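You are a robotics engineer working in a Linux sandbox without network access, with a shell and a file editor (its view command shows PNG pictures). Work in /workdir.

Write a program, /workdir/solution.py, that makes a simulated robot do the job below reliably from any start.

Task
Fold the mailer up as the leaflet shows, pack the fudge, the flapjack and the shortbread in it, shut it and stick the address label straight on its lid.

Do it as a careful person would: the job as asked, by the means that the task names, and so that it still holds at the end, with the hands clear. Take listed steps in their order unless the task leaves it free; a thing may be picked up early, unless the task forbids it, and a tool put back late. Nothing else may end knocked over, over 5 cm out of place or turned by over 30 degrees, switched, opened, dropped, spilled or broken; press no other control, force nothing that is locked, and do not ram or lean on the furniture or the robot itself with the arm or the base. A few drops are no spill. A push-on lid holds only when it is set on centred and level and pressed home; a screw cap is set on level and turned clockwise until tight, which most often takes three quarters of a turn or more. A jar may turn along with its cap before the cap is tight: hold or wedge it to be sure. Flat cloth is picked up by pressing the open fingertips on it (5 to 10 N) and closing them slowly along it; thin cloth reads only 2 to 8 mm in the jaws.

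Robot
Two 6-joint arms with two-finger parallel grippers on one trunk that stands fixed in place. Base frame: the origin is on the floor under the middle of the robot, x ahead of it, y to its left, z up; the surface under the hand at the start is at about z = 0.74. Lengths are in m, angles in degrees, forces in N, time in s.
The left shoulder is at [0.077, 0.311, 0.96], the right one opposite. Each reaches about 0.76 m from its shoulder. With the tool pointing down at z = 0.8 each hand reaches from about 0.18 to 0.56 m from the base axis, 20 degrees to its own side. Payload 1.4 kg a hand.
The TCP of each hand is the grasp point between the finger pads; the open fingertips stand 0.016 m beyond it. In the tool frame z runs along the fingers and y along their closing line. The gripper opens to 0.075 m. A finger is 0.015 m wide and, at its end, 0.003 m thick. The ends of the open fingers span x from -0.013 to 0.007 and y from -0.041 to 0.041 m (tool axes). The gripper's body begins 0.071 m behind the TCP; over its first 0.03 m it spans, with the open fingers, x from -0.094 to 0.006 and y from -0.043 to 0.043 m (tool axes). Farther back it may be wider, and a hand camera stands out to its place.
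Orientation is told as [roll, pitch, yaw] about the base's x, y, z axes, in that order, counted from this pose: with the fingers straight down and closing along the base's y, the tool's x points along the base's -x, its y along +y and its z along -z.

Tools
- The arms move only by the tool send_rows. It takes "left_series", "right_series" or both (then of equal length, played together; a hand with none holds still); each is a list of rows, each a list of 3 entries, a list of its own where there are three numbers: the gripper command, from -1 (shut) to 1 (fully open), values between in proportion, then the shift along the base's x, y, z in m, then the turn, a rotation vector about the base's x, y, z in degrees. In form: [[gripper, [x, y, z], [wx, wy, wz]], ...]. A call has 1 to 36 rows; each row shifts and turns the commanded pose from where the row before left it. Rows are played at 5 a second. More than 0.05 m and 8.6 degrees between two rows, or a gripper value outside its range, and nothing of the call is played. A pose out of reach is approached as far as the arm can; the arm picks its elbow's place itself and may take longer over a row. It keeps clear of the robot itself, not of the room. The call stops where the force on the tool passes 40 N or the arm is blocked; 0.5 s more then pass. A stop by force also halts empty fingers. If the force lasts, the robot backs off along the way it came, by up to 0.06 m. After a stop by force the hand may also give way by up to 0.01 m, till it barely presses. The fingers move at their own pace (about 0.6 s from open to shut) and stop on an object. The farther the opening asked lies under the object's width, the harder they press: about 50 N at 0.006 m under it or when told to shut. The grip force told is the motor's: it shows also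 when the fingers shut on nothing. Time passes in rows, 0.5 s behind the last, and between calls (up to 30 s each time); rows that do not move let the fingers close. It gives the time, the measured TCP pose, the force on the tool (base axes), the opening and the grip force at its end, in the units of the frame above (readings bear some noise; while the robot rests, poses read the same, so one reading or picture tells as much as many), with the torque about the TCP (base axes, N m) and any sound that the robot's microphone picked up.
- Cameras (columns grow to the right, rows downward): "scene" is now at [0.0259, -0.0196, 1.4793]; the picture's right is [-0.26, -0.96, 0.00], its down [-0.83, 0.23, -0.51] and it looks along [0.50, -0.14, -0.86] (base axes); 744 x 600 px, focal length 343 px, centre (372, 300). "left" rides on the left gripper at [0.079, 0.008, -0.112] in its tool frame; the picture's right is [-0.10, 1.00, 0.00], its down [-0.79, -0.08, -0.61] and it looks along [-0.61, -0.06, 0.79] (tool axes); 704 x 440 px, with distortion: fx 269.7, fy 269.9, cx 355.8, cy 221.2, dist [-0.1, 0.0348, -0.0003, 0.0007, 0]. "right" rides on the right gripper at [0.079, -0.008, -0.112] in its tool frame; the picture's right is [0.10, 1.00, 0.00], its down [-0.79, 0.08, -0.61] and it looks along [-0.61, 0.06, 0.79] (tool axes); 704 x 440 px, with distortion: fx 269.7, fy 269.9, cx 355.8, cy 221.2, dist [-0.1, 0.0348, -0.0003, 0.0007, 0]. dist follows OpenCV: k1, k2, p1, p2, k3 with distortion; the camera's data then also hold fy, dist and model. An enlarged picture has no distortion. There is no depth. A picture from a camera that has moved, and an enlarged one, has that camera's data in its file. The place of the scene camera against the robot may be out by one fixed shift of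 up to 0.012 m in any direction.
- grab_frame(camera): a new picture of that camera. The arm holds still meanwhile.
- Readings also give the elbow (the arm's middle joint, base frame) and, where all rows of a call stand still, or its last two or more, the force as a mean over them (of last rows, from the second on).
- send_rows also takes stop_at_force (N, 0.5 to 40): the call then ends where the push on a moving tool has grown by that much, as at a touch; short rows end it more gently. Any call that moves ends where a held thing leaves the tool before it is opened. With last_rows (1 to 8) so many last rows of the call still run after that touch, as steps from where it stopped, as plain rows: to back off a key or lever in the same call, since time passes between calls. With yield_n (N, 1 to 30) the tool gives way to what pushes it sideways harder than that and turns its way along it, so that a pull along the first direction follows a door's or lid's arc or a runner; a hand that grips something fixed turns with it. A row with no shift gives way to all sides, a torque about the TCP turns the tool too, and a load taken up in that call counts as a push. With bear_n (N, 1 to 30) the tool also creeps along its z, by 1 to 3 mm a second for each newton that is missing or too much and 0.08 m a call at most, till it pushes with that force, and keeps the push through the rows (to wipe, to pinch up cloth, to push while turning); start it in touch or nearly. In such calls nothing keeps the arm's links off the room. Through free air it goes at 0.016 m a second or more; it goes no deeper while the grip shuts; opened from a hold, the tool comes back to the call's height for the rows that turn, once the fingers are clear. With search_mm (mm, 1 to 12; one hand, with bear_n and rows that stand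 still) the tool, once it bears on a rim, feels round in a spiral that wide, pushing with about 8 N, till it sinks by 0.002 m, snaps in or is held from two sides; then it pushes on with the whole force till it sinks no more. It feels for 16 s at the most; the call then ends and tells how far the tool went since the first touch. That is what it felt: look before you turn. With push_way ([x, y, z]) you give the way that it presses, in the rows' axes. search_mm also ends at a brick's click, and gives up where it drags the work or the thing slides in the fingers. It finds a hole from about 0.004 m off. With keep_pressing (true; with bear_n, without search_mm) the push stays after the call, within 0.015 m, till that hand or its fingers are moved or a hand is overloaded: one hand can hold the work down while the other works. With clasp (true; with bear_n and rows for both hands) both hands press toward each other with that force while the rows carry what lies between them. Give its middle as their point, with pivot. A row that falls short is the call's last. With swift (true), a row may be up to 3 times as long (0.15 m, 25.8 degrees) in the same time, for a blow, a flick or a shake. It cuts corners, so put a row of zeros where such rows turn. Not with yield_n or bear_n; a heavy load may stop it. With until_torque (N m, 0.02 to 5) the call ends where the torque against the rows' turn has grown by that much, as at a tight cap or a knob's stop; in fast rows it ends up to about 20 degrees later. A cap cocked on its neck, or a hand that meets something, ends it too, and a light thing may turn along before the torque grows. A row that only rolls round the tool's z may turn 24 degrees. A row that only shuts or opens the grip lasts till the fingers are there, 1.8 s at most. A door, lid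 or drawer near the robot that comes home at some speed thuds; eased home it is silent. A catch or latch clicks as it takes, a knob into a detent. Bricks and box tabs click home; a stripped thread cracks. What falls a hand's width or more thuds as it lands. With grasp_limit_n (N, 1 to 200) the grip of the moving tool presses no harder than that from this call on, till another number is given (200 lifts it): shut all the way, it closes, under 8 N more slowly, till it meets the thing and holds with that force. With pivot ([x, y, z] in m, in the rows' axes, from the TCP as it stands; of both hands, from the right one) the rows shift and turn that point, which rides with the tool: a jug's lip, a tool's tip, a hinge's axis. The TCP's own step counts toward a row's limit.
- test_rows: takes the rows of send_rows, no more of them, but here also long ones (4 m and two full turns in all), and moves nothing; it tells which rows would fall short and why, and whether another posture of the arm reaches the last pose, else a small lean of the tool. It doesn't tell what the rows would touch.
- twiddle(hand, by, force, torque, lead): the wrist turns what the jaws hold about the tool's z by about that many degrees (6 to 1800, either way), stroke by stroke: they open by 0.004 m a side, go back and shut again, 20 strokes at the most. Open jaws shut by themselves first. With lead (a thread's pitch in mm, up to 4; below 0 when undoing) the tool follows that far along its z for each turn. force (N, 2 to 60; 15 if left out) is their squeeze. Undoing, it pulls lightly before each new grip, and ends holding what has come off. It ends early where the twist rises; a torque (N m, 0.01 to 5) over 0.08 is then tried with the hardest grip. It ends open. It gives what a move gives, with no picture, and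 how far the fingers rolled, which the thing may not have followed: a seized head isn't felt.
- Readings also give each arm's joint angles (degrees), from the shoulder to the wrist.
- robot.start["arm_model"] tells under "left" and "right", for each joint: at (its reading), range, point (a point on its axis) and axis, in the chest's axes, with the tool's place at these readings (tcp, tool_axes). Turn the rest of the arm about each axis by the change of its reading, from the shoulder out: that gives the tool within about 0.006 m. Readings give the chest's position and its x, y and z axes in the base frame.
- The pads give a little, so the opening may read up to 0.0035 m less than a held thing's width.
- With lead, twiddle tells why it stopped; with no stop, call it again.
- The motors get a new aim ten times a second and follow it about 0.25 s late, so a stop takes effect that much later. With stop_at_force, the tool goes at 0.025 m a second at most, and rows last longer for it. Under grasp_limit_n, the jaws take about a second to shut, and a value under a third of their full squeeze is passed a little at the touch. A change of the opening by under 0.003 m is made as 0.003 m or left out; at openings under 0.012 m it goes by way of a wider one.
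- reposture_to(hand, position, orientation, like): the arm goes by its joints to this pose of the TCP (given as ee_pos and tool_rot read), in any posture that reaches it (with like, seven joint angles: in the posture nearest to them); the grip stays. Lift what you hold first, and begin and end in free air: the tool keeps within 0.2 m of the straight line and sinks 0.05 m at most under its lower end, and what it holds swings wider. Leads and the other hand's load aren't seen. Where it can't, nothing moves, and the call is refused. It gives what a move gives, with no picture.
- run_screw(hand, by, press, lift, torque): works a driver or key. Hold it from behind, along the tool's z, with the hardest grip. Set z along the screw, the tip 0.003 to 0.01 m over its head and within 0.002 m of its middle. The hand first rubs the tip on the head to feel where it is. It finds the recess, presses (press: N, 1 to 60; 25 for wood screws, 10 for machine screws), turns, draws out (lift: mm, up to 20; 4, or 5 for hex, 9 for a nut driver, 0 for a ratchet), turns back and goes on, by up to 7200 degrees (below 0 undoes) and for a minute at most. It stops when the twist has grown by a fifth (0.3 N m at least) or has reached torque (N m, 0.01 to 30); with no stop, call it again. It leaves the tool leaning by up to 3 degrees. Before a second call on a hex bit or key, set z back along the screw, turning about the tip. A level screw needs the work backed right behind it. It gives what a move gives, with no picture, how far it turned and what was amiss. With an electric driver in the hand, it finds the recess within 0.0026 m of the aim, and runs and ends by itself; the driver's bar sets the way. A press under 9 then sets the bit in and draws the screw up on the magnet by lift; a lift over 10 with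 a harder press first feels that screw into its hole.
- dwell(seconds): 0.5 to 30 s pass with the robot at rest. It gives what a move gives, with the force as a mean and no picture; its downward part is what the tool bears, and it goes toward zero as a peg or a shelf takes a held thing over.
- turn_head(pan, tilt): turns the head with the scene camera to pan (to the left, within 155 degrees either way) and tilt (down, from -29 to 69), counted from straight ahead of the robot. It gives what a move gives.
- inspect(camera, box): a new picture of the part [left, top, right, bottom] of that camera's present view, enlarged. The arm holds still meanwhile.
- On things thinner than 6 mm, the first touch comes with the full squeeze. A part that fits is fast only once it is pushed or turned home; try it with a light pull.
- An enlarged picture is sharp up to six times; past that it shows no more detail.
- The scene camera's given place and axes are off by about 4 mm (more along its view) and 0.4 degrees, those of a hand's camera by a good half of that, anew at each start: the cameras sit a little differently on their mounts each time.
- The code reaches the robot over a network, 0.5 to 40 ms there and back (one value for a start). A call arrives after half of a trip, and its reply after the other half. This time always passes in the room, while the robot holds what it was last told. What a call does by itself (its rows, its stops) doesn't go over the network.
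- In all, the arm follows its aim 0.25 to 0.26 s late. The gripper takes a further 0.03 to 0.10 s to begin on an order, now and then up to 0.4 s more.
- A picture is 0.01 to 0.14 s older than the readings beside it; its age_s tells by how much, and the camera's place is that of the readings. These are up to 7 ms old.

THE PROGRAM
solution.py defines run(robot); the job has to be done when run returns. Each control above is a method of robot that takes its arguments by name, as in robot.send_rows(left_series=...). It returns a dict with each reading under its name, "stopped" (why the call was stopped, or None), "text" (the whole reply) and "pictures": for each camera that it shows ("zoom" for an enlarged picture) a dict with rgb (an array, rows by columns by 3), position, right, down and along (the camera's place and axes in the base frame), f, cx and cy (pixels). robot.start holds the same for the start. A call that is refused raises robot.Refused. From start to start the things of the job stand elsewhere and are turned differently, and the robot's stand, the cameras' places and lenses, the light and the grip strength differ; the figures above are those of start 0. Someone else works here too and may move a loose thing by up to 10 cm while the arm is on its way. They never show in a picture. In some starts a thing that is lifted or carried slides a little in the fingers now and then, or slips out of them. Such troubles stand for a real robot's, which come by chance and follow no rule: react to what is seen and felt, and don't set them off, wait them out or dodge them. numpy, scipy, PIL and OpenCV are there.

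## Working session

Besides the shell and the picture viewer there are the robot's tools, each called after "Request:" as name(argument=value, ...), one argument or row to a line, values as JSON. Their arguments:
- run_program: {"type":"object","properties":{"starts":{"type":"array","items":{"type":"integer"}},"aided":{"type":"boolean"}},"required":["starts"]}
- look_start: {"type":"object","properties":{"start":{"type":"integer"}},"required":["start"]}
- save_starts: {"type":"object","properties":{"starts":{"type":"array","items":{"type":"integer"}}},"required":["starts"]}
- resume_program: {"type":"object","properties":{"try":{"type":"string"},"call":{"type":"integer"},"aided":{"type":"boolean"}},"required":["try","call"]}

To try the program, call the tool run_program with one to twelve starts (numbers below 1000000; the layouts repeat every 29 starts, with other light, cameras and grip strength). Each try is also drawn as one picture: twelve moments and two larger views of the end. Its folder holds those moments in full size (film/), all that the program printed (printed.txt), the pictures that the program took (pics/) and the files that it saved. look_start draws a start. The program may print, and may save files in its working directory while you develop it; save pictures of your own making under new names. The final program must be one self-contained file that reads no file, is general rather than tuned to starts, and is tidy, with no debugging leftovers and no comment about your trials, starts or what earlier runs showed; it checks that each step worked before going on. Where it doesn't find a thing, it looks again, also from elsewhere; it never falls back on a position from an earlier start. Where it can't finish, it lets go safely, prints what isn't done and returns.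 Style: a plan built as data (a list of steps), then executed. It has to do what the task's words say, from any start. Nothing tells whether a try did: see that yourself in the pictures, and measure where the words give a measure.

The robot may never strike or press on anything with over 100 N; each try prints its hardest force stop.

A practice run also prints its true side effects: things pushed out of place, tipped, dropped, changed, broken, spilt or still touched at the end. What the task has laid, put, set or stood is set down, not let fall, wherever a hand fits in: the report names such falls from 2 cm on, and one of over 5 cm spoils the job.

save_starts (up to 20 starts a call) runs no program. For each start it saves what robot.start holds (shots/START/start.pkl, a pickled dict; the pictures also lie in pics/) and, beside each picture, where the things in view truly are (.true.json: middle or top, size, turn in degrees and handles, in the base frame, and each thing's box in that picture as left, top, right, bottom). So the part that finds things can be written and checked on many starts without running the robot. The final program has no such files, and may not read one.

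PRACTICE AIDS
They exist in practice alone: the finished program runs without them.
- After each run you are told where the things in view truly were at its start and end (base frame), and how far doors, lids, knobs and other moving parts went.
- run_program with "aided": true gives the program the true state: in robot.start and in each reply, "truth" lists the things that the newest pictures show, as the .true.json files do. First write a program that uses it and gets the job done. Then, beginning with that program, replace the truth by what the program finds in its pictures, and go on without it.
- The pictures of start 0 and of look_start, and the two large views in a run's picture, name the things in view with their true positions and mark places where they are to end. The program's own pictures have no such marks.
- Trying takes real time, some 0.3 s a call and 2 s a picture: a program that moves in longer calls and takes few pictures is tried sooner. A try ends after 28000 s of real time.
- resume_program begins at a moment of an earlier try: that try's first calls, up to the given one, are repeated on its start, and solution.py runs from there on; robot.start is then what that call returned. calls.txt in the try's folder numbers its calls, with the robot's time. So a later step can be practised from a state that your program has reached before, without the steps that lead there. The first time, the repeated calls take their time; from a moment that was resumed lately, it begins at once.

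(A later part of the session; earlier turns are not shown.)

```bash
cd /workdir && cat src/b_vis.py
```

```text
# ---------------------------------------------------------------- the mailer's shape
CARD = 3.0
TABLE = 740.0
FRONT, BACK = -61.3, 61.3


def mirrored(half):
    return half + [(-x, y) for x, y in reversed(half)]


def blank_panels():
    """name: (parent, hinge point, direction from the hinge outward, outline), all as the blank lies flat."""
    notch = [(10 * cos(a), -130 + 10 * sin(a)) for a in (0, 30, 60, 80)]
    corner = [(62.3 + 20 * cos(a), 292 + 20 * sin(a)) for a in (0, 30, 60, 90)]
    panels = {
        'base': (None, (0, 0), (0, 1), mirrored([(98.3, -61.3), (98.3, 61.3)])),
        'front': ('base', (0, -61.3), (0, -1), mirrored([(95, -61.3), (95, -130)] + notch)),
        'back': ('base', (0, 61.3), (0, 1), mirrored([(95, 61.3), (95, 131)])),
        'lid': ('back', (0, 131), (0, 1), mirrored([(86.8, 131), (86.8, 249.4)])),
        'flap': ('lid', (0, 249.4), (0, 1), mirrored([(82.3, 249.4)] + corner)),
    }
    ear = [(95, 128.5), (130.6, 124.5), (152.9, 112), (152.9, 67), (149.4, 63.5), (95, 63.5)]
    wing = [(86.8, 242.5), (146.8, 221), (146.8, 183.5), (134, 165), (121.6, 149.3), (106.7, 138), (94.3, 134), (86.8, 134)]
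    for side, s in (('R', 1), ('L', -1)):
        for name, parent, x, outline in (
                ('fear', 'front', 95, [(u, -v) for u, v in ear]), ('bear', 'back', 95, ear), ('wing', 'lid', 86.8, wing),
                ('outer', 'base', 98.3, [(98.3, -62.5), (167.3, -62.5), (167.3, 62.5), (98.3, 62.5)]),
                ('top', 'outer' + side, 167.3, [(167.3, -61), (174.2, -61), (174.2, 61), (167.3, 61)]),
                ('inner', 'top' + side, 174.2, [(174.2, -58.8), (241.5, -55.8), (241.5, 55.8), (174.2, 58.8)])):
            panels[name + side] = (parent, (s * x, 0), (s, 0), [(s * u, v) for u, v in outline])
    return panels


PANELS = blank_panels()
NAMES = list(PANELS)
FLAT = dict.fromkeys(NAMES[1:] + ['z', 'roll', 'pitch'], 0.)
SLOTS = [[(sx * x, sy * y) for x, y in ((89.4, 19.6), (94.3, 19.6), (94.3, 44.9), (89.4, 44.9))] for sx in (1, -1) for sy in (1, -1)]


def panel_masks():
    masks = np.zeros((len(NAMES), 700, 700), np.uint8)
    for mask, name in zip(masks, NAMES):
        cv2.fillPoly(mask, [np.int32((np.array(PANELS[name][3]) + 350) * 16)], 1, shift=4)
    return masks


MASKS = panel_masks()


def edge_samples(step=7.0):
    """Points on the cut edges and creases: panel, place on the flat blank, outward normal, and the crease's child panel (-1: cut)."""
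    rows = []
    for k, name in enumerate(NAMES):
        for hole, outline in enumerate([PANELS[name][3]] + (SLOTS if name == 'base' else [])):
            outline = np.array(outline, float)
            sense = np.sign(cv2.contourArea(np.float32(outline), True)) * (-1 if hole else 1)
            for a, b in zip(outline, np.roll(outline, -1, 0)):
                length = np.linalg.norm(b - a)
                normal = sense * V(b[1] - a[1], a[0] - b[0]) / length
                count = max(1, round(length / step))
                for u in (np.arange(count) + .5) / count:
                    p = a + u * (b - a)
                    x, y = np.int32(np.round(p + normal * 1.5 + 350))
                    joined = [j for j in np.flatnonzero(MASKS[:, y, x]) if j != k and not hole
                              and (PANELS[NAMES[j]][0] == name or PANELS[name][0] == NAMES[j])]
                    rows.append((k, *p, *normal, max(joined[0], k) if joined else -1))
    rows = np.array(rows)
    zero = np.zeros((len(rows), 1))
    return rows[:, 0].astype(int), np.c_[rows[:, 1:3], zero], np.c_[rows[:, 3:5], zero], rows[:, 5].astype(int)


EDGE_PANEL, EDGE_POINT, EDGE_NORMAL, EDGE_CREASE = edge_samples()


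def place_panels(box):
    """Rotation and shift of every panel in the base frame. A box is its place, its roll, its pitch on the front crease and its crease angles."""
    turn, pitch = spin(Z, box['yaw']) @ spin(Y, box['roll']), spin(X, box['pitch'])
    Rs, ts = [turn @ pitch], [V(box['x'], box['y'], TABLE + box['z']) + turn @ (Z * CARD / 2 + (Y - pitch @ Y) * FRONT)]
    for name in NAMES[1:]:
        parent, (hx, hy), (ox, oy), _ = PANELS[name]
        j, hinge, fold = NAMES.index(parent), V(hx, hy, 0), spin((oy, -ox, 0), box[name])
        Rs.append(Rs[j] @ fold)
        ts.append(ts[j] + Rs[j] @ (hinge - fold @ hinge))
    return np.array(Rs), np.array(ts)


def first_hit(Rs, ts, eye, rays):
    """Distance along each ray to the nearest panel, and that panel."""
    e = np.einsum('kji,kj->ki', Rs, eye - ts)[:, None]
    d = np.einsum('kji,nj->kni', Rs, rays)
    far = -e[..., 2] / np.where(abs(d[..., 2]) < 1e-6, 1e-6, d[..., 2])
    xy = np.clip(np.round(e[..., :2] + far[..., None] * d[..., :2] + 350), 0, 699).astype(int)
    far[(far < 0) | (MASKS[np.arange(len(Rs))[:, None], xy[..., 1], xy[..., 0]] == 0)] = np.inf
    return far.min(0), far.argmin(0)


# ---------------------------------------------------------------- pictures
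class View:
    """A picture with its camera; lengths in mm."""

    def __init__(self, pic):
        self.eye = np.array(pic['position']) * 1e3
        u, _, w = np.linalg.svd(np.array([pic['right'], pic['down'], pic['along']], float))
        self.R = u @ w
        self.f = V(pic['f'], pic.get('fy') or pic['f'])
        self.centre = V(pic['cx'], pic['cy']) - .5
        self.dist = pic['dist'] if pic.get('dist') is not None else [0] * 5
        self.rgb = np.asarray(pic['rgb'])
        c = np.log(cv2.GaussianBlur(np.float32(self.rgb), (0, 0), .7) + 6)
        self.light, self.warm = c @ np.float32([.35, .5, .15]), c[..., 0] - c[..., 2]

    def project(self, points, shift=np.zeros(6)):
        d = (points - self.eye - shift[:3]) @ (self.R @ Rw(shift[3:]).T).T
        z = np.maximum(d[..., 2], 1)
        x, y = np.clip(d[..., 0] / z, -5, 5), np.clip(d[..., 1] / z, -5, 5)
        k1, k2, p1, p2, k3 = self.dist
        r2 = x * x + y * y
        s = 1 + r2 * (k1 + r2 * (k2 + r2 * k3))
        return np.stack([x * s + 2 * p1 * x * y + p2 * (r2 + 2 * x * x), y * s + p1 * (r2 + 2 * y * y) + 2 * p2 * x * y], -1) * self.f + self.centre

    def move(self, shift):
        self.eye, self.R = self.eye + shift[:3], self.R @ Rw(shift[3:]).T

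    def inside(self, uv, margin=4):
        return (uv > margin).all(-1) & (uv < V(*self.rgb.shape[1::-1]) - margin - 1).all(-1)

    def sample(self, image, uv):
        uv = np.float32(uv).reshape(len(uv), -1, 2)
        return cv2.remap(image, uv[..., 0], uv[..., 1], cv2.INTER_LINEAR, borderMode=cv2.BORDER_REPLICATE)


def visible_edges(view, box):
    """The edge samples that the view can see: index, place on the panel, and what sort of mark each makes."""
    Rs, ts = place_panels(box)
    R, t = Rs[EDGE_PANEL], ts[EDGE_PANEL]
    p = np.einsum('nij,nj->ni', R, EDGE_POINT) + t
    out = np.einsum('nij,nj->ni', R, EDGE_NORMAL)
    ray = p - view.eye
    far = np.linalg.norm(ray, axis=1)
    ray /= far[:, None]
    across = np.cross(np.cross(R[:, :, 2], out), ray)
    across *= (np.sign((across * out).sum(1)) / np.linalg.norm(across, axis=1).clip(1e-6))[:, None]
    bend = np.array([0] + [abs(box[n]) for n in NAMES[1:]] + [999])[EDGE_CREASE]
    front = np.sign(-(ray * R[:, :, 2]).sum(1))
    lift = np.where(bend == 999, np.sign((across * R[:, :, 2]).sum(1)), front) * CARD / 2
    inner_far, inner = first_hit(Rs, ts, view.eye, ray - across * (2 / far)[:, None])
    outer_far, _ = first_hit(Rs, ts, view.eye, ray + across * (4 / far)[:, None])
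    good = (inner == EDGE_PANEL) & np.isfinite(inner_far) & (abs((ray * R[:, :, 2]).sum(1)) > .12) & view.inside(view.project(p))
    good &= (bend > 12) | (EDGE_CREASE == EDGE_PANEL)
    kind = np.where(bend <= 12, 2, np.isfinite(outer_far) * 1)
    return np.flatnonzero(good), (EDGE_POINT + lift[:, None] * Z)[good], across[good], kind[good]


def edge_evidence(view, uv, normal, kind, reach):
    """How much each place along each sample's normal looks like that sample's edge."""
    steps = np.arange(-reach - 8, reach + 9)
    along = np.c_[-normal[:, 1], normal[:, 0]]
    grid = uv[:, None, None] + steps[:, None] * normal[:, None, None] + V(-3, -1.5, 0, 1.5, 3)[:, None, None] * along[:, None, None]
    light, warm = (view.sample(image, grid).reshape(grid.shape[:3]).mean(1) for image in (view.light, view.warm))

    def mean(profile, a, b):
        return sum(profile[:, 8 + k:len(steps) - 8 + k] for k in range(a, b + 1)) / (b - a + 1)

    def soft(x):
        return x * x / (1 + x * x)

    sharp = abs(mean(light, 1, 2) - mean(light, -2, -1) - .3 * (mean(light, 4, 5) - mean(light, -5, -4)))
    tint = mean(warm, 1, 4) - mean(warm, -4, -1)
    groove = np.minimum(mean(light, 5, 7), mean(light, -7, -5)) - mean(light, -1, 1)
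    card = mean(warm, -6, -3)
    usual = np.median(card[:, reach][card[:, reach] > .25]) if (card[:, reach] > .25).any() else .5
    clear = (np.minimum(card, mean(warm, 5, 8)) > usual - .3) & (card < usual + .25)
    score = np.choose(kind[:, None], [.75 * soft(np.maximum(tint, 0) / .09) + .35 * soft(sharp / .08), .8 * soft(sharp / .07), .5 * soft(np.maximum(groove, 0) / .035)])
    raw = np.choose(kind[:, None], [np.maximum(tint, 0) / .09 + .5 * sharp / .08, sharp / .07, groove])
    peak = np.ones_like(score, bool)
    peak[:, 1:-1] = (raw[:, 1:-1] >= raw[:, :-2]) & (raw[:, 1:-1] >= raw[:, 2:])
    peak[:, [0, -1]] = False
    a, b, c = np.roll(raw, 1, 1), raw, np.roll(raw, -1, 1)
    place = steps[8:-8] + np.clip(.5 * (a - c) / np.minimum(a - 2 * b + c, -1e-9), -.5, .5)
    return score * clear * peak, place, clear[:, reach]


CAMERA = ('ex', 'ey', 'ez', 'wx', 'wy', 'wz')


def fit(view, box, slack, widths=(10, 6, 3, 1.5, 1.2)):
    """Pulls the model onto the picture's edges. slack: how far each free number may be off. Gives the box, the camera's shift, the share of edges found and each number's doubt."""
    keys, sigma = list(slack), V(*slack.values())
    x = np.zeros(len(keys))

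    def state(x):
        change = dict(zip(keys, x))
        return {k: v + change.get(k, 0) for k, v in box.items()}, V(*[change.get(k, 0) for k in CAMERA])

    def places(x, index, local):
        moved, shift = state(x)
        Rs, ts = place_panels(moved)
        return np.einsum('nij,nj->ni', Rs[EDGE_PANEL[index]], local) + ts[EDGE_PANEL[index]], shift

    for width in widths:
        moved, shift = state(x)
        seen = copy.copy(view)
        seen.move(shift)
        index, local, across, kind = visible_edges(seen, moved)
        if len(index) < 10:
            return moved, shift, 0., dict(slack)
        p, _ = places(x, index, local)
        uv = seen.project(p)
        tangent = seen.project(p + np.cross(across, p - seen.eye) / 300) - uv
        normal = np.c_[-tangent[:, 1], tangent[:, 0]] / np.linalg.norm(tangent, axis=1).clip(1e-9)[:, None]
        normal *= np.sign(((seen.project(p + across) - uv) * normal).sum(1))[:, None]
        score, place, clear = edge_evidence(view, uv, normal, kind, int(3 * width) + 2)
        J = np.array([((view.project(*places(x + e * .1, index, local)) - uv) * normal).sum(1) / .1 for e in np.eye(len(x))]).T
        dx = np.zeros(len(x))
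        for _ in range(8):
            w = score ** 2 * np.exp(-.5 * ((place - (J @ dx)[:, None]) / width) ** 2)
            total = w.sum(1)
            aim, trust = (w * place).sum(1) / (total + 1e-9), total / (total + .08)
            H = J.T @ (J * trust[:, None]) / (4 * width ** 2) + np.diag(sigma ** -2)
            dx = np.linalg.solve(H, J.T @ (trust * aim) / (4 * width ** 2) - x / sigma ** 2)
        x += dx
    return (*state(x), trust[clear].sum() / max(clear.sum(), 30), dict(zip(keys, np.sqrt(np.diag(np.linalg.inv(H))))))


def ranked(view, boxes, slack, widths):
    """Each of these boxes fitted, with its share of edges found; the best first."""
    return sorted((fit(view, box, slack, widths)[:3:2] for box in boxes), key=lambda each: -each[1])


def plan_view(view, image, height, step=4):
    """The picture as seen from straight above, at that height: the image, and the base-frame place of each cell."""
    places = np.stack(np.meshgrid(np.arange(60, 900, step), np.arange(-700, 700, step), [height], indexing='ij'), -1)[:, :, 0].astype(float)
    uv = view.project(places)
    return np.where(view.inside(uv, 0), view.sample(image, uv), 0), places


def search_blank(view):
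    """The place and turn at which the flat blank best covers the card-coloured part of the table."""
    warm, places = plan_view(view, view.warm, TABLE + CARD)
    wood = np.percentile(warm[(warm > .35) & (abs(places[..., 1]) < 450)], 70)
    card, table = (np.float32(np.exp(-((warm - level) / .12) ** 2)) for level in (wood - .27, wood))
    card, table = (cv2.copyMakeBorder(image, 90, 90, 90, 90, cv2.BORDER_CONSTANT) for image in (card, table))
    best = -np.inf, None
    for yaw in range(-141, -38, 3):
        shape = np.zeros((181, 181), np.float32)
        for *_, outline in PANELS.values():
            cv2.fillPoly(shape, [np.int32((np.array(outline) @ spin(Z, yaw)[:2, :2].T / 4 + 90)[:, ::-1] * 16)], 1, shift=4)
        rim = cv2.dilate(shape, np.ones((13, 13))) - shape
        score = cv2.matchTemplate(card - table, shape - 1.5 * rim, cv2.TM_CCORR)
        cell = np.unravel_index(score.argmax(), score.shape)
        if score[cell] > best[0]:
            best = score[cell], dict(x=places[cell][0], y=places[cell][1], yaw=float(yaw))
    return best[1]


# ---------------------------------------------------------------- the sweets and the label
SWEET = V(90, 48, 16)
BOARD = 8.0
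LABEL = V(90, 60, 0)
FEEDER = V(118, 120, 75)
# For each carton, the mix of log red, green and blue that sets it off from wood, card and white, and by how much.
TINTS = {'fudge': (V(1, -2, 1), .23), 'flapjack': (V(-.7, 1.7, -1), .19), 'shortbread': (V(-1, .7, .3), .37)}
Found = namedtuple('Found', 'middle way misfit')


class Plan:
    """Part of a picture as seen from straight above, at one height."""

    def __init__(self, view, centre, radius, height, step=1.5):
        steps = np.arange(-radius, radius, step)
        self.view, self.step = view, step
        self.places = np.stack(np.meshgrid(centre[0] + steps, centre[1] + steps, [height], indexing='ij'), -1)[:, :, 0]
        uv = view.project(self.places)
        self.seen = view.inside(uv, 1) & ((self.places - view.eye) @ view.R[2] > 20)
        self.logs = np.log(cv2.GaussianBlur(view.sample(np.float32(view.rgb), uv), (0, 0), 1) + 6)
        self.wood = self.seen & (self.logs @ V(1, 0, -1) > .3)

    def over_wood(self, mix):
        """By how much each cell exceeds the table's wood in that mix of log red, green and blue."""
        return (self.logs - (np.median(self.logs[self.wood], 0) if self.wood.any() else 0)) @ mix

    def blocks(self, mask, size):
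        """The patches of the mask that are outlined like a block of that size with its top at this height; the best first."""
        mask = cv2.morphologyEx(cv2.morphologyEx(np.uint8(mask & self.seen), cv2.MORPH_OPEN, np.ones((2, 2))), cv2.MORPH_CLOSE, np.ones((5, 5)))
        directions = np.array([(cos(a), sin(a)) for a in range(0, 360, 10)])
        A, yaws = np.c_[directions, np.ones(len(directions))], np.arange(0, 180, .5)
        reaches = np.array([abs(directions @ spin(Z, yaw)[:2, :2]) @ size[:2] / 2 for yaw in yaws]).T
        top, eye, found = self.places[0, 0, 2], self.view.eye, []
        for outline in cv2.findContours(mask, cv2.RETR_EXTERNAL, cv2.CHAIN_APPROX_NONE)[0]:
            if .55 < cv2.contourArea(cv2.convexHull(outline)) * self.step ** 2 / size[0] / size[1] < 2.5:
                points = self.places[outline[:, 0, 1], outline[:, 0, 0], :2]
                foot = (eye[:2] - points.mean(0)) * size[2] / (eye[2] - top + size[2])
                rest = ((points @ directions.T).max(0) - np.maximum(directions @ foot, 0))[:, None] - reaches
                x = np.linalg.lstsq(A, rest, rcond=None)[0]
                misfit = np.hypot(np.std(rest - A @ x, 0), (x[2] + 1) / 2)
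                k = misfit.argmin()
                found.append(Found(V(x[0, k], x[1, k], top - size[2] / 2), V(cos(yaws[k]), sin(yaws[k]), 0), misfit[k]))
        return sorted((each for each in found if each.misfit < 3.5), key=lambda each: each.misfit)


def find_sweet(view, name, centre, radius, floor):
    plan, (mix, contrast) = Plan(view, centre, radius, floor + SWEET[2]), TINTS[name]
    return next(iter(plan.blocks((plan.over_wood(mix) > contrast) & (plan.logs.max(-1) > np.log(50)), SWEET)), None)


def share_inside(view, name, frame):
    """How much of that sweet's top shows inside the mailer."""
    plan, (mix, contrast) = Plan(view, frame.origin, 190, TABLE + CARD + SWEET[2]), TINTS[name]
    inside = (abs((plan.places - frame.origin) @ frame.R)[..., :2] < (92, 62)).all(-1)
    return (inside & (plan.over_wood(mix) > contrast) & (plan.logs.max(-1) > np.log(35))).sum() * plan.step ** 2 / SWEET[0] / SWEET[1]


def label_cells(plan):
    """The white label with its print filled in; the feeder's thin bright bar is left out."""
    white = cv2.morphologyEx(np.uint8((plan.over_wood(V(-.5, 0, 1.5)) > .55) & (plan.over_wood(V(1, 0, 0)) > -.3)), cv2.MORPH_CLOSE, np.ones((5, 5)))
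    cv2.fillPoly(white, cv2.findContours(white, cv2.RETR_EXTERNAL, cv2.CHAIN_APPROX_NONE)[0], 1)
    return cv2.morphologyEx(white, cv2.MORPH_OPEN, cv2.getStructuringElement(cv2.MORPH_ELLIPSE, (9, 9))) > 0


def find_label(view, centre, radius, height):
    """The label, with its way pointing from the robot."""
    plan = Plan(view, centre, radius, height)
    for found in plan.blocks(label_cells(plan), LABEL):
        return found._replace(way=found.way * np.sign(found.way[0]))


def hanging_label(view, tip, R, droop):
    """For a label that hangs from a fingertip at that slope: how far aside its middle line runs, and by how much it is turned, in the axes R."""
    view, slope = copy.copy(view), spin(R[:, 0], -droop)
    view.eye, view.R = tip + (view.eye - tip) @ slope, view.R @ slope
    plan = Plan(view, tip, 110, tip[2], 1.2)
    x, y, _ = ((plan.places[label_cells(plan)] - tip) @ R).T
    near = (abs(x) < 60) & (y < 100)
    end = y[near].max() if near.any() else 0
    band = near & (end - 52 < y) & (y < end - 14)
    if .85 < band.sum() * plan.step ** 2 / 38 / LABEL[1] < 1.15:
        lean, aside = np.polyfit(y[band] - end + 68, x[band], 1)
        return aside, -atan(lean, 1)
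```

```bash
cd /workdir && ./lp 087_start12 2>/dev/null | cut -c1-260 | head -60; ls runs | tail -15
```

```text
cal (array([-1. , 0.2, -0.4, 1.1, 3.5, 2.6]), array([0.3, -0.8, 1.5, 0.1, 0.1, 0. ])) (array([0.4, 0.5, -0.5, 0.3, 0. , -3. ]), array([3.1, 0.5, 0.4, 0.1, -0.2, -0. ])) [
22 26s stand_aside:753 l [-0.1 0.4 -0.3] F[2 -4 -3] w0.0/41 r [0.7 -0.8 -0.9][-0. -0.4 -0.2] F[-5 0 -4] w0.0/42 M(430 -20 0|-58) 
 find_sweet fudge (array([380.3, 297.5, 756. ]), 88, 1.3)
 find_sweet fudge (array([379.8, 297.1, 756. ]), 88, 0.7)
 find_sweet flapjack (array([467.2, 297.6, 756. ]), 92, 1.3)
 find_sweet flapjack (array([466.6, 297.5, 756. ]), 91, 0.9)
 find_sweet shortbread (array([554.2, 298.6, 756. ]), 94, 2.0)
 find_sweet shortbread (array([553.8, 298.2, 756. ]), 94, 0.9)
 find_label (array([425.9, -388.3, 815. ]), -14, 0.9)
 find_label (array([426.1, -388.3, 815. ]), -14, 0.8)
== saved 00 at call 31 28s M(430 -20 0|-58) 
34 32s hover_over_front:970 l [1.6 0.1 2.8] F[-1 0 1] w74.9/0 M(430 -20 0|-58) 
37 34s tip_front:984 l [1. -0.1 3.8] F[0 1 2] w74.9/0 M(430 -20 0|-58) 
39 36s tip_front:986 l [0.7 -0.9 1.2] F[1 1 18] w74.9/0 M(430 -20 1|-58) 
40 39s tip_front:987 l [1.1 -4.5 0.9] F[0 0 18] w64.2/9 M(428 -20 1|-58) 
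41 42s tip_front:990 l [0.6 -4.1 1.1] F[-1 -2 18] w63.7/15 M(428 -20 0|-58) 
42 45s tip_front:990 l [0. -3.5 1.2] F[1 -3 19] w63.7/15 M(428 -20 0|-58) 
43 47s tip_front:990 l [-0.3 -3. 1.5] F[-2 -3 18] w63.7/14 M(428 -20 0|-58) 
44 49s tip_front:990 l [-0.8 -2.8 1.8] F[0 -2 18] w63.7/14 M(428 -20 0|-58) 
45 51s tip_front:990 l [-1.7 -2.2 2.9] F[1 -2 18] w63.7/14 M(428 -20 0|-58) 
46 54s tip_front:996 l [-0.9 -0.4 -6.4] F[0 1 -1] w74.9/0 M(428 -20 1|-58) 
48 56s tip_front:984 l [1.1 0.9 4.7] F[-4 -1 2] w74.9/0 M(428 -20 1|-58) 
52 60s tip_front:986 l [1.1 -1.2 0.8] F[-2 1 19] w74.9/0 M(428 -20 1|-58) 
53 62s tip_front:987 l [0.8 -2.7 0.4] F[-1 0 19] w63.2/10 M(425 -22 1|-58) 
54 65s tip_front:990 l [-0.7 -0.5 1.9] F[1 1 17] w58.5/10 M(425 -22 0|-58) 
55 68s tip_front:996 l [-1.5 -0.6 -5.9] F[7 1 -3] w74.9/0 M(426 -22 1|-58) 
57 70s tip_front:984 l [1.4 1.3 4.4] F[-7 -2 3] w74.9/0 M(426 -22 1|-58) 
59 72s tip_front:986 l [0.3 -0.9 0.7] F[-4 0 19] w74.9/0 M(425 -22 1|-58) 
60 STOP stopped in row 6 (left hand): the held thing left the tool; the comman
60 76s tip_front:987 l [4.1 3. 6. ] F[1 0 -1] w43.4/1 M(422 -25 1|-57) 
61 79s tip_front:990 l [-0.5 -3.1 0.9] F[0 -2 19] w42.9/0 M(422 -25 0|-57) 
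62 82s tip_front:996 l [-6.1 -4.9 -12.9] F[3 1 -2] w74.9/0 M(422 -25 1|-57) 
64 84s raise_front:1007 l [-5.2 -2.9 -13. ] F[-9 -1 -2] w74.9/0 M(422 -25 1|-57) 
== saved 01 at call 64 84s M(422 -25 1|-57) 
67 92s grip_front:1041 r [1.8 1.4 2.9] F[-1 -3 2] w74.9/0 M(422 -25 1|-57) 
68 96s grip_front:1042 r [0.7 1.7 5.9] F[0 -4 2] w3.1/8 M(424 -25 0|-58) 
69 98s check_card:718 r [0.8 3.8 5.3] F[-1 -3 2] w2.1/53 M(425 -24 1|-57) 
70 99s grip_front:1047 r [-0.4 2.8 0. ] F[2 5 -1] w2.1/54 M(424 -23 1|-57) 
71 102s slide:1080 r [2.3 6.6 3.4] F[0 0 1] w2.1/54 M(374 -62 2|-90 t2) 
== saved 02 at call 71 102s M(374 -62 2|-90 t2) 
72 104s slide:1080 r [-1.5 7.3 3.7] F[0 2 3] w2.1/54 M(316 -62 2|-90 t1) 
73 108s fold_back:1102 l [-1.9 -0.7 1.5] F[-6 -11 2] w0.0/0 M(316 -62 2|-90 t1) 
74 109s fold_back:1103 l [-1.4 2. 3.9] F[1 2 16] w0.0/0 M(316 -62 2|-90 t1) 
75 112s fold_back:1104 r [4.6 2.3 0.9] F[2 -6 0] w2.1/54 M(381 -64 63|-88 t90) 
76 113s fold_back:1106 r [5.3 2.3 -1.1] F[1 2 12] w2.1/54 M(381 -65 62|-88 t90) 
77 115s fold_back:1109 l [-0.5 0.5 -5. ] F[1 5 0] w0.0/0 M(381 -65 62|-88 t90) 
78 118s fold_back:1110 r [0.1 1.9 2.9] F[2 -3 8] w2.1/54 M(425 -62 43|-90 t138) 
79 wait 10 M(425 -62 43|-90 t138) 
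80 132s fold_back:1113 r [-1. 3.4 1.9] F[0 1 2] w2.1/54 M(319 -60 8|-91 t6) 
81 135s slide:1080 r [-1.1 2.8 3.6] F[0 -2 2] w2.1/54 M(377 -59 2|-90 t2) 
== saved 03 at call 83 137s M(377 -59 2|-90 t2) 
84 139s slide:1080 r [-0.7 3.9 2.5] F[1 0 2] w2.1/54 M(379 -57 2|-90 t1) 
85 144s set_back:1132 l [-3.3 -0.9 3.2] F[1 -13 1] w41.1/0 M(380 -56 2|-90 t1) 
87 147s set_back:1134 l [1.1 -1.1 0.9] F[-1 -4 1] w2.1/54 M(380 -57 2|-91 t1) 
88 150s release_front:1055 r [0.6 -0.7 -1.8] F[0 0 -1] w69.4/0 M(383 -58 1|-90) 
89 151s release_front:1056 r [0.5 -1.6 -1.9] F[-2 -1 -5] w69.4/0 M(383 -58 1|-90) 
92 160s set_back:1139 l [2.8 7.8 -0.6] F[-2 0 15] w2.3/54 M(379 -60 1|-92) 
93 wait 12 M(376 -59 0|-94) 
94 177s set_back:1141 l [2.6 4.9 0.7] F[0 -2 1] w2.1/54 M(385 -64 17|-91 t7) 
95 178s let_go:1073 l [2.4 4.6 0.6] F[0 -2 2] w30.2/0 M(385 -62 0|-90) 
086_start4
087_start10
087_start11
087_start12
087_start7
087_start9
088_start11
089_start10
089_start11
089_start2
089_start5
090_start10
090_start11
090_start2
091_start10
```

```bash
cd /workdir && grep -n "saved 11" -A70 runs/087_start12/log.txt | cut -c1-230; ls runs/087_start12 runs/087_start12/pics | tail -40; cat runs/087_start12/printed.txt
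```

```text
204:== saved 11 at call 190 354s M(378 13 0|-89 t0) LAB(423 -392 815|-103 t0)[0.814, 0.816] topL=82 fearL=90 outerL=90 innerL=98 topR=81
205-191 355s stand_aside:753 l [-0.1 -0.5  0.5][0.3 0.4 0. ] F[0 2 2] w0.0/42 M(378 13 0|-89 t0) LAB(423 -392 815|-103 t0)[0.814, 0.816] topR=81 fearR=90 outerR=90 innerR=99 bearR=90
206-192   zoom M(378 13 0|-89 t0) LAB(423 -392 815|-103 t0)[0.814, 0.816] topR=81 fearR=90 outerR=90 innerR=99 bearR=90
207-   inside fudge 0.00
208-    find_sweet fudge (array([380.3, 297.7, 756. ]), 88, 1.2)
209-194   zoom M(378 13 0|-89 t0) LAB(423 -392 815|-103 t0)[0.814, 0.816] topR=81 fearR=90 outerR=90 innerR=99 bearR=90
210-    find_sweet fudge (array([379.7, 297.2, 756. ]), 88, 0.7)
211-195 358s pick:1311 l [-1.9 -1.1  1.6][-0.1  0.2  0. ] F[ 1 -2  1] w71.8/0 M(378 13 0|-89 t0) LAB(423 -392 815|-103 t0)[0.814, 0.816] topL=82 outerL=90 bearL=90 innerL=98 fearL=90 back~89
212-    find_sweet fudge (array([380.1, 295.8, 756. ]), 87, 1.5)
213-197 359s pick:1320 l [-1.2 -0.   1.9][0.2 0.2 0.4] F[-1  0  3] w71.8/0 M(378 13 0|-89 t0) LAB(423 -392 815|-103 t0)[0.814, 0.816] outerL=90 topL=82 bearL=90 innerL=98 back=89 front=90
214-198 360s settle:693 l [-0.4 -1.3 -0.8][-0.2 -0.1  0.1] F[1 0 0] w71.8/0 M(378 13 0|-89 t0) LAB(423 -392 815|-103 t0)[0.814, 0.816] outerL=90 topL=82 bearL=90 innerL=98 back=89 front=90
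215-199 361s settle:693 l [-0.1 -1.  -1.1][-0.3 -0.1  0. ] F[ 0 -1  0] w71.8/0 M(378 13 0|-89 t0) LAB(423 -392 815|-103 t0)[0.814, 0.816] outerL=90 topL=82 bearL=90 innerL=98 back=89 front=90
216-200 362s settle:693 l [ 0.1 -0.8 -1. ][-0.1 -0.2 -0.2] F[0 0 0] w71.8/0 M(378 13 0|-89 t0) LAB(423 -392 815|-103 t0)[0.814, 0.816] outerL=90 topL=82 bearL=90 innerL=98 back=89 front=90
217-201 364s pick:1322 l [ 0.5  3.9 28.8][ 0.6 -1.   0.3] F[-3 -4 19] w71.2/0 M(378 13 0|-89 t0) LAB(423 -392 815|-103 t0)[0.814, 0.816] outerL=90 bearL=90 topL=82 innerL=98 back=89 front=90
218-!! step 12 pack the fudge [('pack', 1352), ('pick', 1325)] Trouble('the fingers have not got past the fudge')
219-202 365s withdraw:764 l [0.6 0.  2.3][ 0.1 -0.5  0.3] F[-1  2  2] w74.9/0 M(378 13 0|-89 t0) LAB(423 -392 815|-103 t0)[0.814, 0.816] outerL=90 bearL=90 topL=82 innerL=98 back=89 front=90
220-203 366s withdraw:764 l [ 2.4 -0.4 -2.8][-0.3 -0.2  0.1] F[ 0  0 -2] w74.9/0 M(378 13 0|-89 t0) LAB(423 -392 815|-103 t0)[0.814, 0.816] topL=82 outerL=90 bearL=90 innerL=98 back~89
221-204 368s withdraw:764 l [ 0.9  0.4 -2.5][-0.3 -0.2  0.1] F[ 1 -4 -3] w74.9/0 M(378 13 0|-89 t0) LAB(423 -392 815|-103 t0)[0.814, 0.816] topL=82 outerL=90 bearL=90 innerL=98
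222-207   zoom M(378 13 0|-89 t0) LAB(423 -392 815|-103 t0)[0.814, 0.816] topL=82 outerL=90 innerL=98 topR=81 bearL=90
223-   fit (375.5 16.2|-88.9) front=89 back=89 fearR=90 bearR=90 outerR=90 topR=90 innerR=90 fearL=90 bearL=90 outerL=90 topL=90 innerL=90 q0.74 
224-208 373s stand_aside:753 l [-1.3 -1.3  1.2][0.  0.3 0.1] F[ 4 -2 -3] w0.0/38 M(378 13 0|-89 t0) LAB(423 -392 815|-103 t0)[0.814, 0.816] topR=81 fearR=90 outerR=90 innerR=99 bearR=90
225-209   zoom M(378 13 0|-89 t0) LAB(423 -392 815|-103 t0)[0.814, 0.816] topR=81 fearR=90 outerR=90 innerR=99 bearR=90
226-   inside fudge 0.00
227-    find_sweet fudge (array([410.9, 283.8, 756. ]), 87, 1.0)
228-211   zoom M(378 13 0|-89 t0) LAB(423 -392 815|-103 t0)[0.814, 0.816] topR=81 fearR=90 outerR=90 innerR=99 bearR=90
229-    find_sweet fudge (array([410. , 283.6, 756. ]), 86, 0.6)
230-212 376s pick:1311 l [-1.8  0.8  3.1][0.  0.3 0.2] F[-1 -2  1] w72.3/0 M(378 13 0|-89 t0) LAB(423 -392 815|-103 t0)[0.814, 0.816] topL=82 bearL=90 outerL=90 innerL=98 back=89
231-    find_sweet fudge (array([410.5, 281.3, 756. ]), 86, 1.5)
232-214 377s pick:1320 l [-2.1  0.9  3.2][0.3 0.2 0.4] F[ 1 -1  4] w72.3/0 M(378 13 0|-89 t0) LAB(423 -392 815|-103 t0)[0.814, 0.816] bearL=90 outerL=90 topL=82 innerL=98 back=89
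233-215 378s settle:693 l [ 0.8 -1.1 -0.4][-0.3  0.1  0. ] F[0 1 1] w72.3/0 M(378 13 0|-89 t0) LAB(423 -392 815|-103 t0)[0.814, 0.816] bearL=90 outerL=90 topL=82 innerL=98 back=89
234-216 379s settle:693 l [ 1.5 -1.5 -0.7][-0.2 -0.2 -0.5] F[ 1 -6  1] w72.3/0 M(378 13 0|-89 t0) LAB(423 -392 815|-103 t0)[0.814, 0.816] bearL=90 outerL=90 topL=82 innerL=98 back=89
235-217 380s settle:693 l [ 0.4  0.3 -0.8][-0.1 -0.2 -0.1] F[ 1 -1  0] w72.3/0 M(378 13 0|-89 t0) LAB(423 -392 815|-103 t0)[0.814, 0.816] bearL=90 outerL=90 topL=82 innerL=98 back=89
236-218 382s pick:1322 l [ 1.9  3.4 29.1][ 0.3 -1.7  0.7] F[-4 -2 18] w71.8/0 M(378 13 0|-89 t0) LAB(423 -392 815|-103 t0)[0.814, 0.816] bearL=90 outerL=90 topL=82 innerL=98 back=89
237-!! step 12 pack the fudge [('pack', 1352), ('pick', 1325)] Trouble('the fingers have not got past the fudge')
238-219 383s withdraw:764 l [ 1.1 -0.4  2.6][-0.3 -0.4  0.1] F[-1 -3  1] w74.6/0 M(378 13 0|-89 t0) LAB(423 -392 815|-103 t0)[0.814, 0.816] bearL=90 outerL=90 topL=82 innerL=98 back=89
239-220 385s withdraw:764 l [ 2.   1.4 -1.5][-0.4 -0.  -0.3] F[-4  9 -2] w74.6/0 M(378 13 0|-89 t0) LAB(423 -392 815|-103 t0)[0.814, 0.816] topL=82 bearL=90 outerL=90 innerL=98 back=89
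240-221 386s withdraw:764 l [ 1.5  1.2 -3.6][-0.4 -0.  -0.1] F[ 0 -3 -3] w74.6/0 M(378 13 0|-89 t0) LAB(423 -392 815|-103 t0)[0.814, 0.816] topL=82 bearL=90 outerL=90 innerL=98 back~89
241-224   zoom M(378 13 0|-89 t0) LAB(423 -392 815|-103 t0)[0.814, 0.816] topL=82 outerL=90 innerL=98 topR=81 bearL=90
242-   fit (375.5 16.2|-88.9) front=89 back=89 fearR=90 bearR=90 outerR=90 topR=90 innerR=90 fearL=90 bearL=90 outerL=90 topL=90 innerL=90 q0.75 
243-225 391s stand_aside:753 l [0.8 1.7 0.5][0.1 0.4 0. ] F[ 3 -1 -2] w0.0/42 M(378 13 0|-89 t0) LAB(423 -392 815|-103 t0)[0.814, 0.816] topR=81 fearR=90 outerR=90 innerR=99 bearR=90
244-226   zoom M(378 13 0|-89 t0) LAB(423 -392 815|-103 t0)[0.814, 0.816] topR=81 fearR=90 outerR=90 innerR=99 bearR=90
245-   inside fudge 0.00
246-    find_sweet fudge (array([411. , 283.6, 756. ]), 86, 1.0)
247-228   zoom M(378 13 0|-89 t0) LAB(423 -392 815|-103 t0)[0.814, 0.816] topR=81 fearR=90 outerR=90 innerR=99 bearR=90
248-    find_sweet fudge (array([410.3, 283.7, 756. ]), 86, 0.6)
249-229 394s pick:1311 l [-0.6  0.8  3.9][0.1 0.3 0.5] F[ 0 -1  1] w71.8/0 M(378 13 0|-89 t0) LAB(423 -392 815|-103 t0)[0.814, 0.816] topL=82 bearL=90 outerL=90 innerL=98 back=89
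250-    find_sweet fudge (array([410.5, 280.6, 756. ]), 86, 1.5)
251-231 395s pick:1320 l [0.2 1.1 2.7][ 0.4  0.3 -0. ] F[-1  1  3] w71.8/0 M(378 13 0|-89 t0) LAB(423 -392 815|-103 t0)[0.814, 0.816] bearL=90 outerL=90 topL=82 innerL=98 back=89
252-232 396s settle:693 l [ 0.2 -1.4 -1.5][-0.3  0.  -0. ] F[ 0 -2  0] w71.8/0 M(378 13 0|-89 t0) LAB(423 -392 815|-103 t0)[0.814, 0.816] bearL=90 outerL=90 topL=82 innerL=98 back=89
253-233 397s settle:693 l [ 0.2  0.2 -0.4][-0.2  0.  -0. ] F[ 1 -3  0] w71.8/0 M(378 13 0|-89 t0) LAB(423 -392 815|-103 t0)[0.814, 0.816] bearL=90 outerL=90 topL=82 innerL=98 back=89
254-234 399s pick:1322 l [ 1.4  3.3 29.5][ 0.3 -1.4  0.4] F[-1 -3 17] w71.5/0 M(378 13 0|-89 t0) LAB(423 -392 815|-103 t0)[0.814, 0.816] bearL=90 outerL=90 topL=82 innerL=98 back=89
255-!! step 12 pack the fudge [('pack', 1352), ('pick', 1325)] Trouble('the fingers have not got past the fudge')
256-235 400s withdraw:764 l [ 0.9 -0.3  1.9][-0.2 -0.3  0.3] F[-1 -1  1] w74.9/0 M(378 13 0|-89 t0) LAB(423 -392 815|-103 t0)[0.814, 0.816] bearL=90 outerL=90 topL=82 innerL=98 back=89
257-236 402s withdraw:764 l [ 2.7 -0.1 -2.6][-0.5 -0.2 -0. ] F[ 0  6 -1] w74.9/0 M(378 13 0|-89 t0) LAB(423 -392 815|-103 t0)[0.814, 0.816] topL=82 bearL=90 outerL=90 innerL=98 back=89
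258-237 404s withdraw:764 l [ 1.1 -0.  -4.2][-0.5 -0.2 -0. ] F[ 1 -2 -3] w74.9/0 M(378 13 0|-89 t0) LAB(423 -392 815|-103 t0)[0.814, 0.816] topL=82 bearL=90 outerL=90 innerL=98 back~89
259-240   zoom M(378 13 0|-89 t0) LAB(423 -392 815|-103 t0)[0.814, 0.816] topL=82 outerL=90 innerL=98 topR=81 bearL=90
260-   fit (375.5 16.2|-88.9) front=89 back=89 fearR=90 bearR=90 outerR=90 topR=90 innerR=90 fearL=90 bearL=90 outerL=90 topL=90 innerL=90 q0.74 
261-GAVE UP at 12
151_zoom.json
151_zoom.png
177_zoom.json
177_zoom.png
183_zoom.json
183_zoom.png
197_zoom.json
197_zoom.png
224_zoom.json
224_zoom.png
226_zoom.json
226_zoom.png
227_scene.json
227_scene.png
228_zoom.json
228_zoom.png
230_left.json
230_left.png
241_zoom.json
241_zoom.png
243_zoom.json
243_zoom.png
244_scene.json
244_scene.png
245_zoom.json
245_zoom.png
247_left.json
247_left.png
258_zoom.json
258_zoom.png
260_zoom.json
260_zoom.png
261_scene.json
261_scene.png
262_zoom.json
262_zoom.png
264_left.json
264_left.png
274_zoom.json
274_zoom.png
Trying to pack the fudge: the fingers have not got past the fudge.
Trying to pack the fudge: the fingers have not got past the fudge.
Trying to pack the fudge: the fingers have not got past the fudge.
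```

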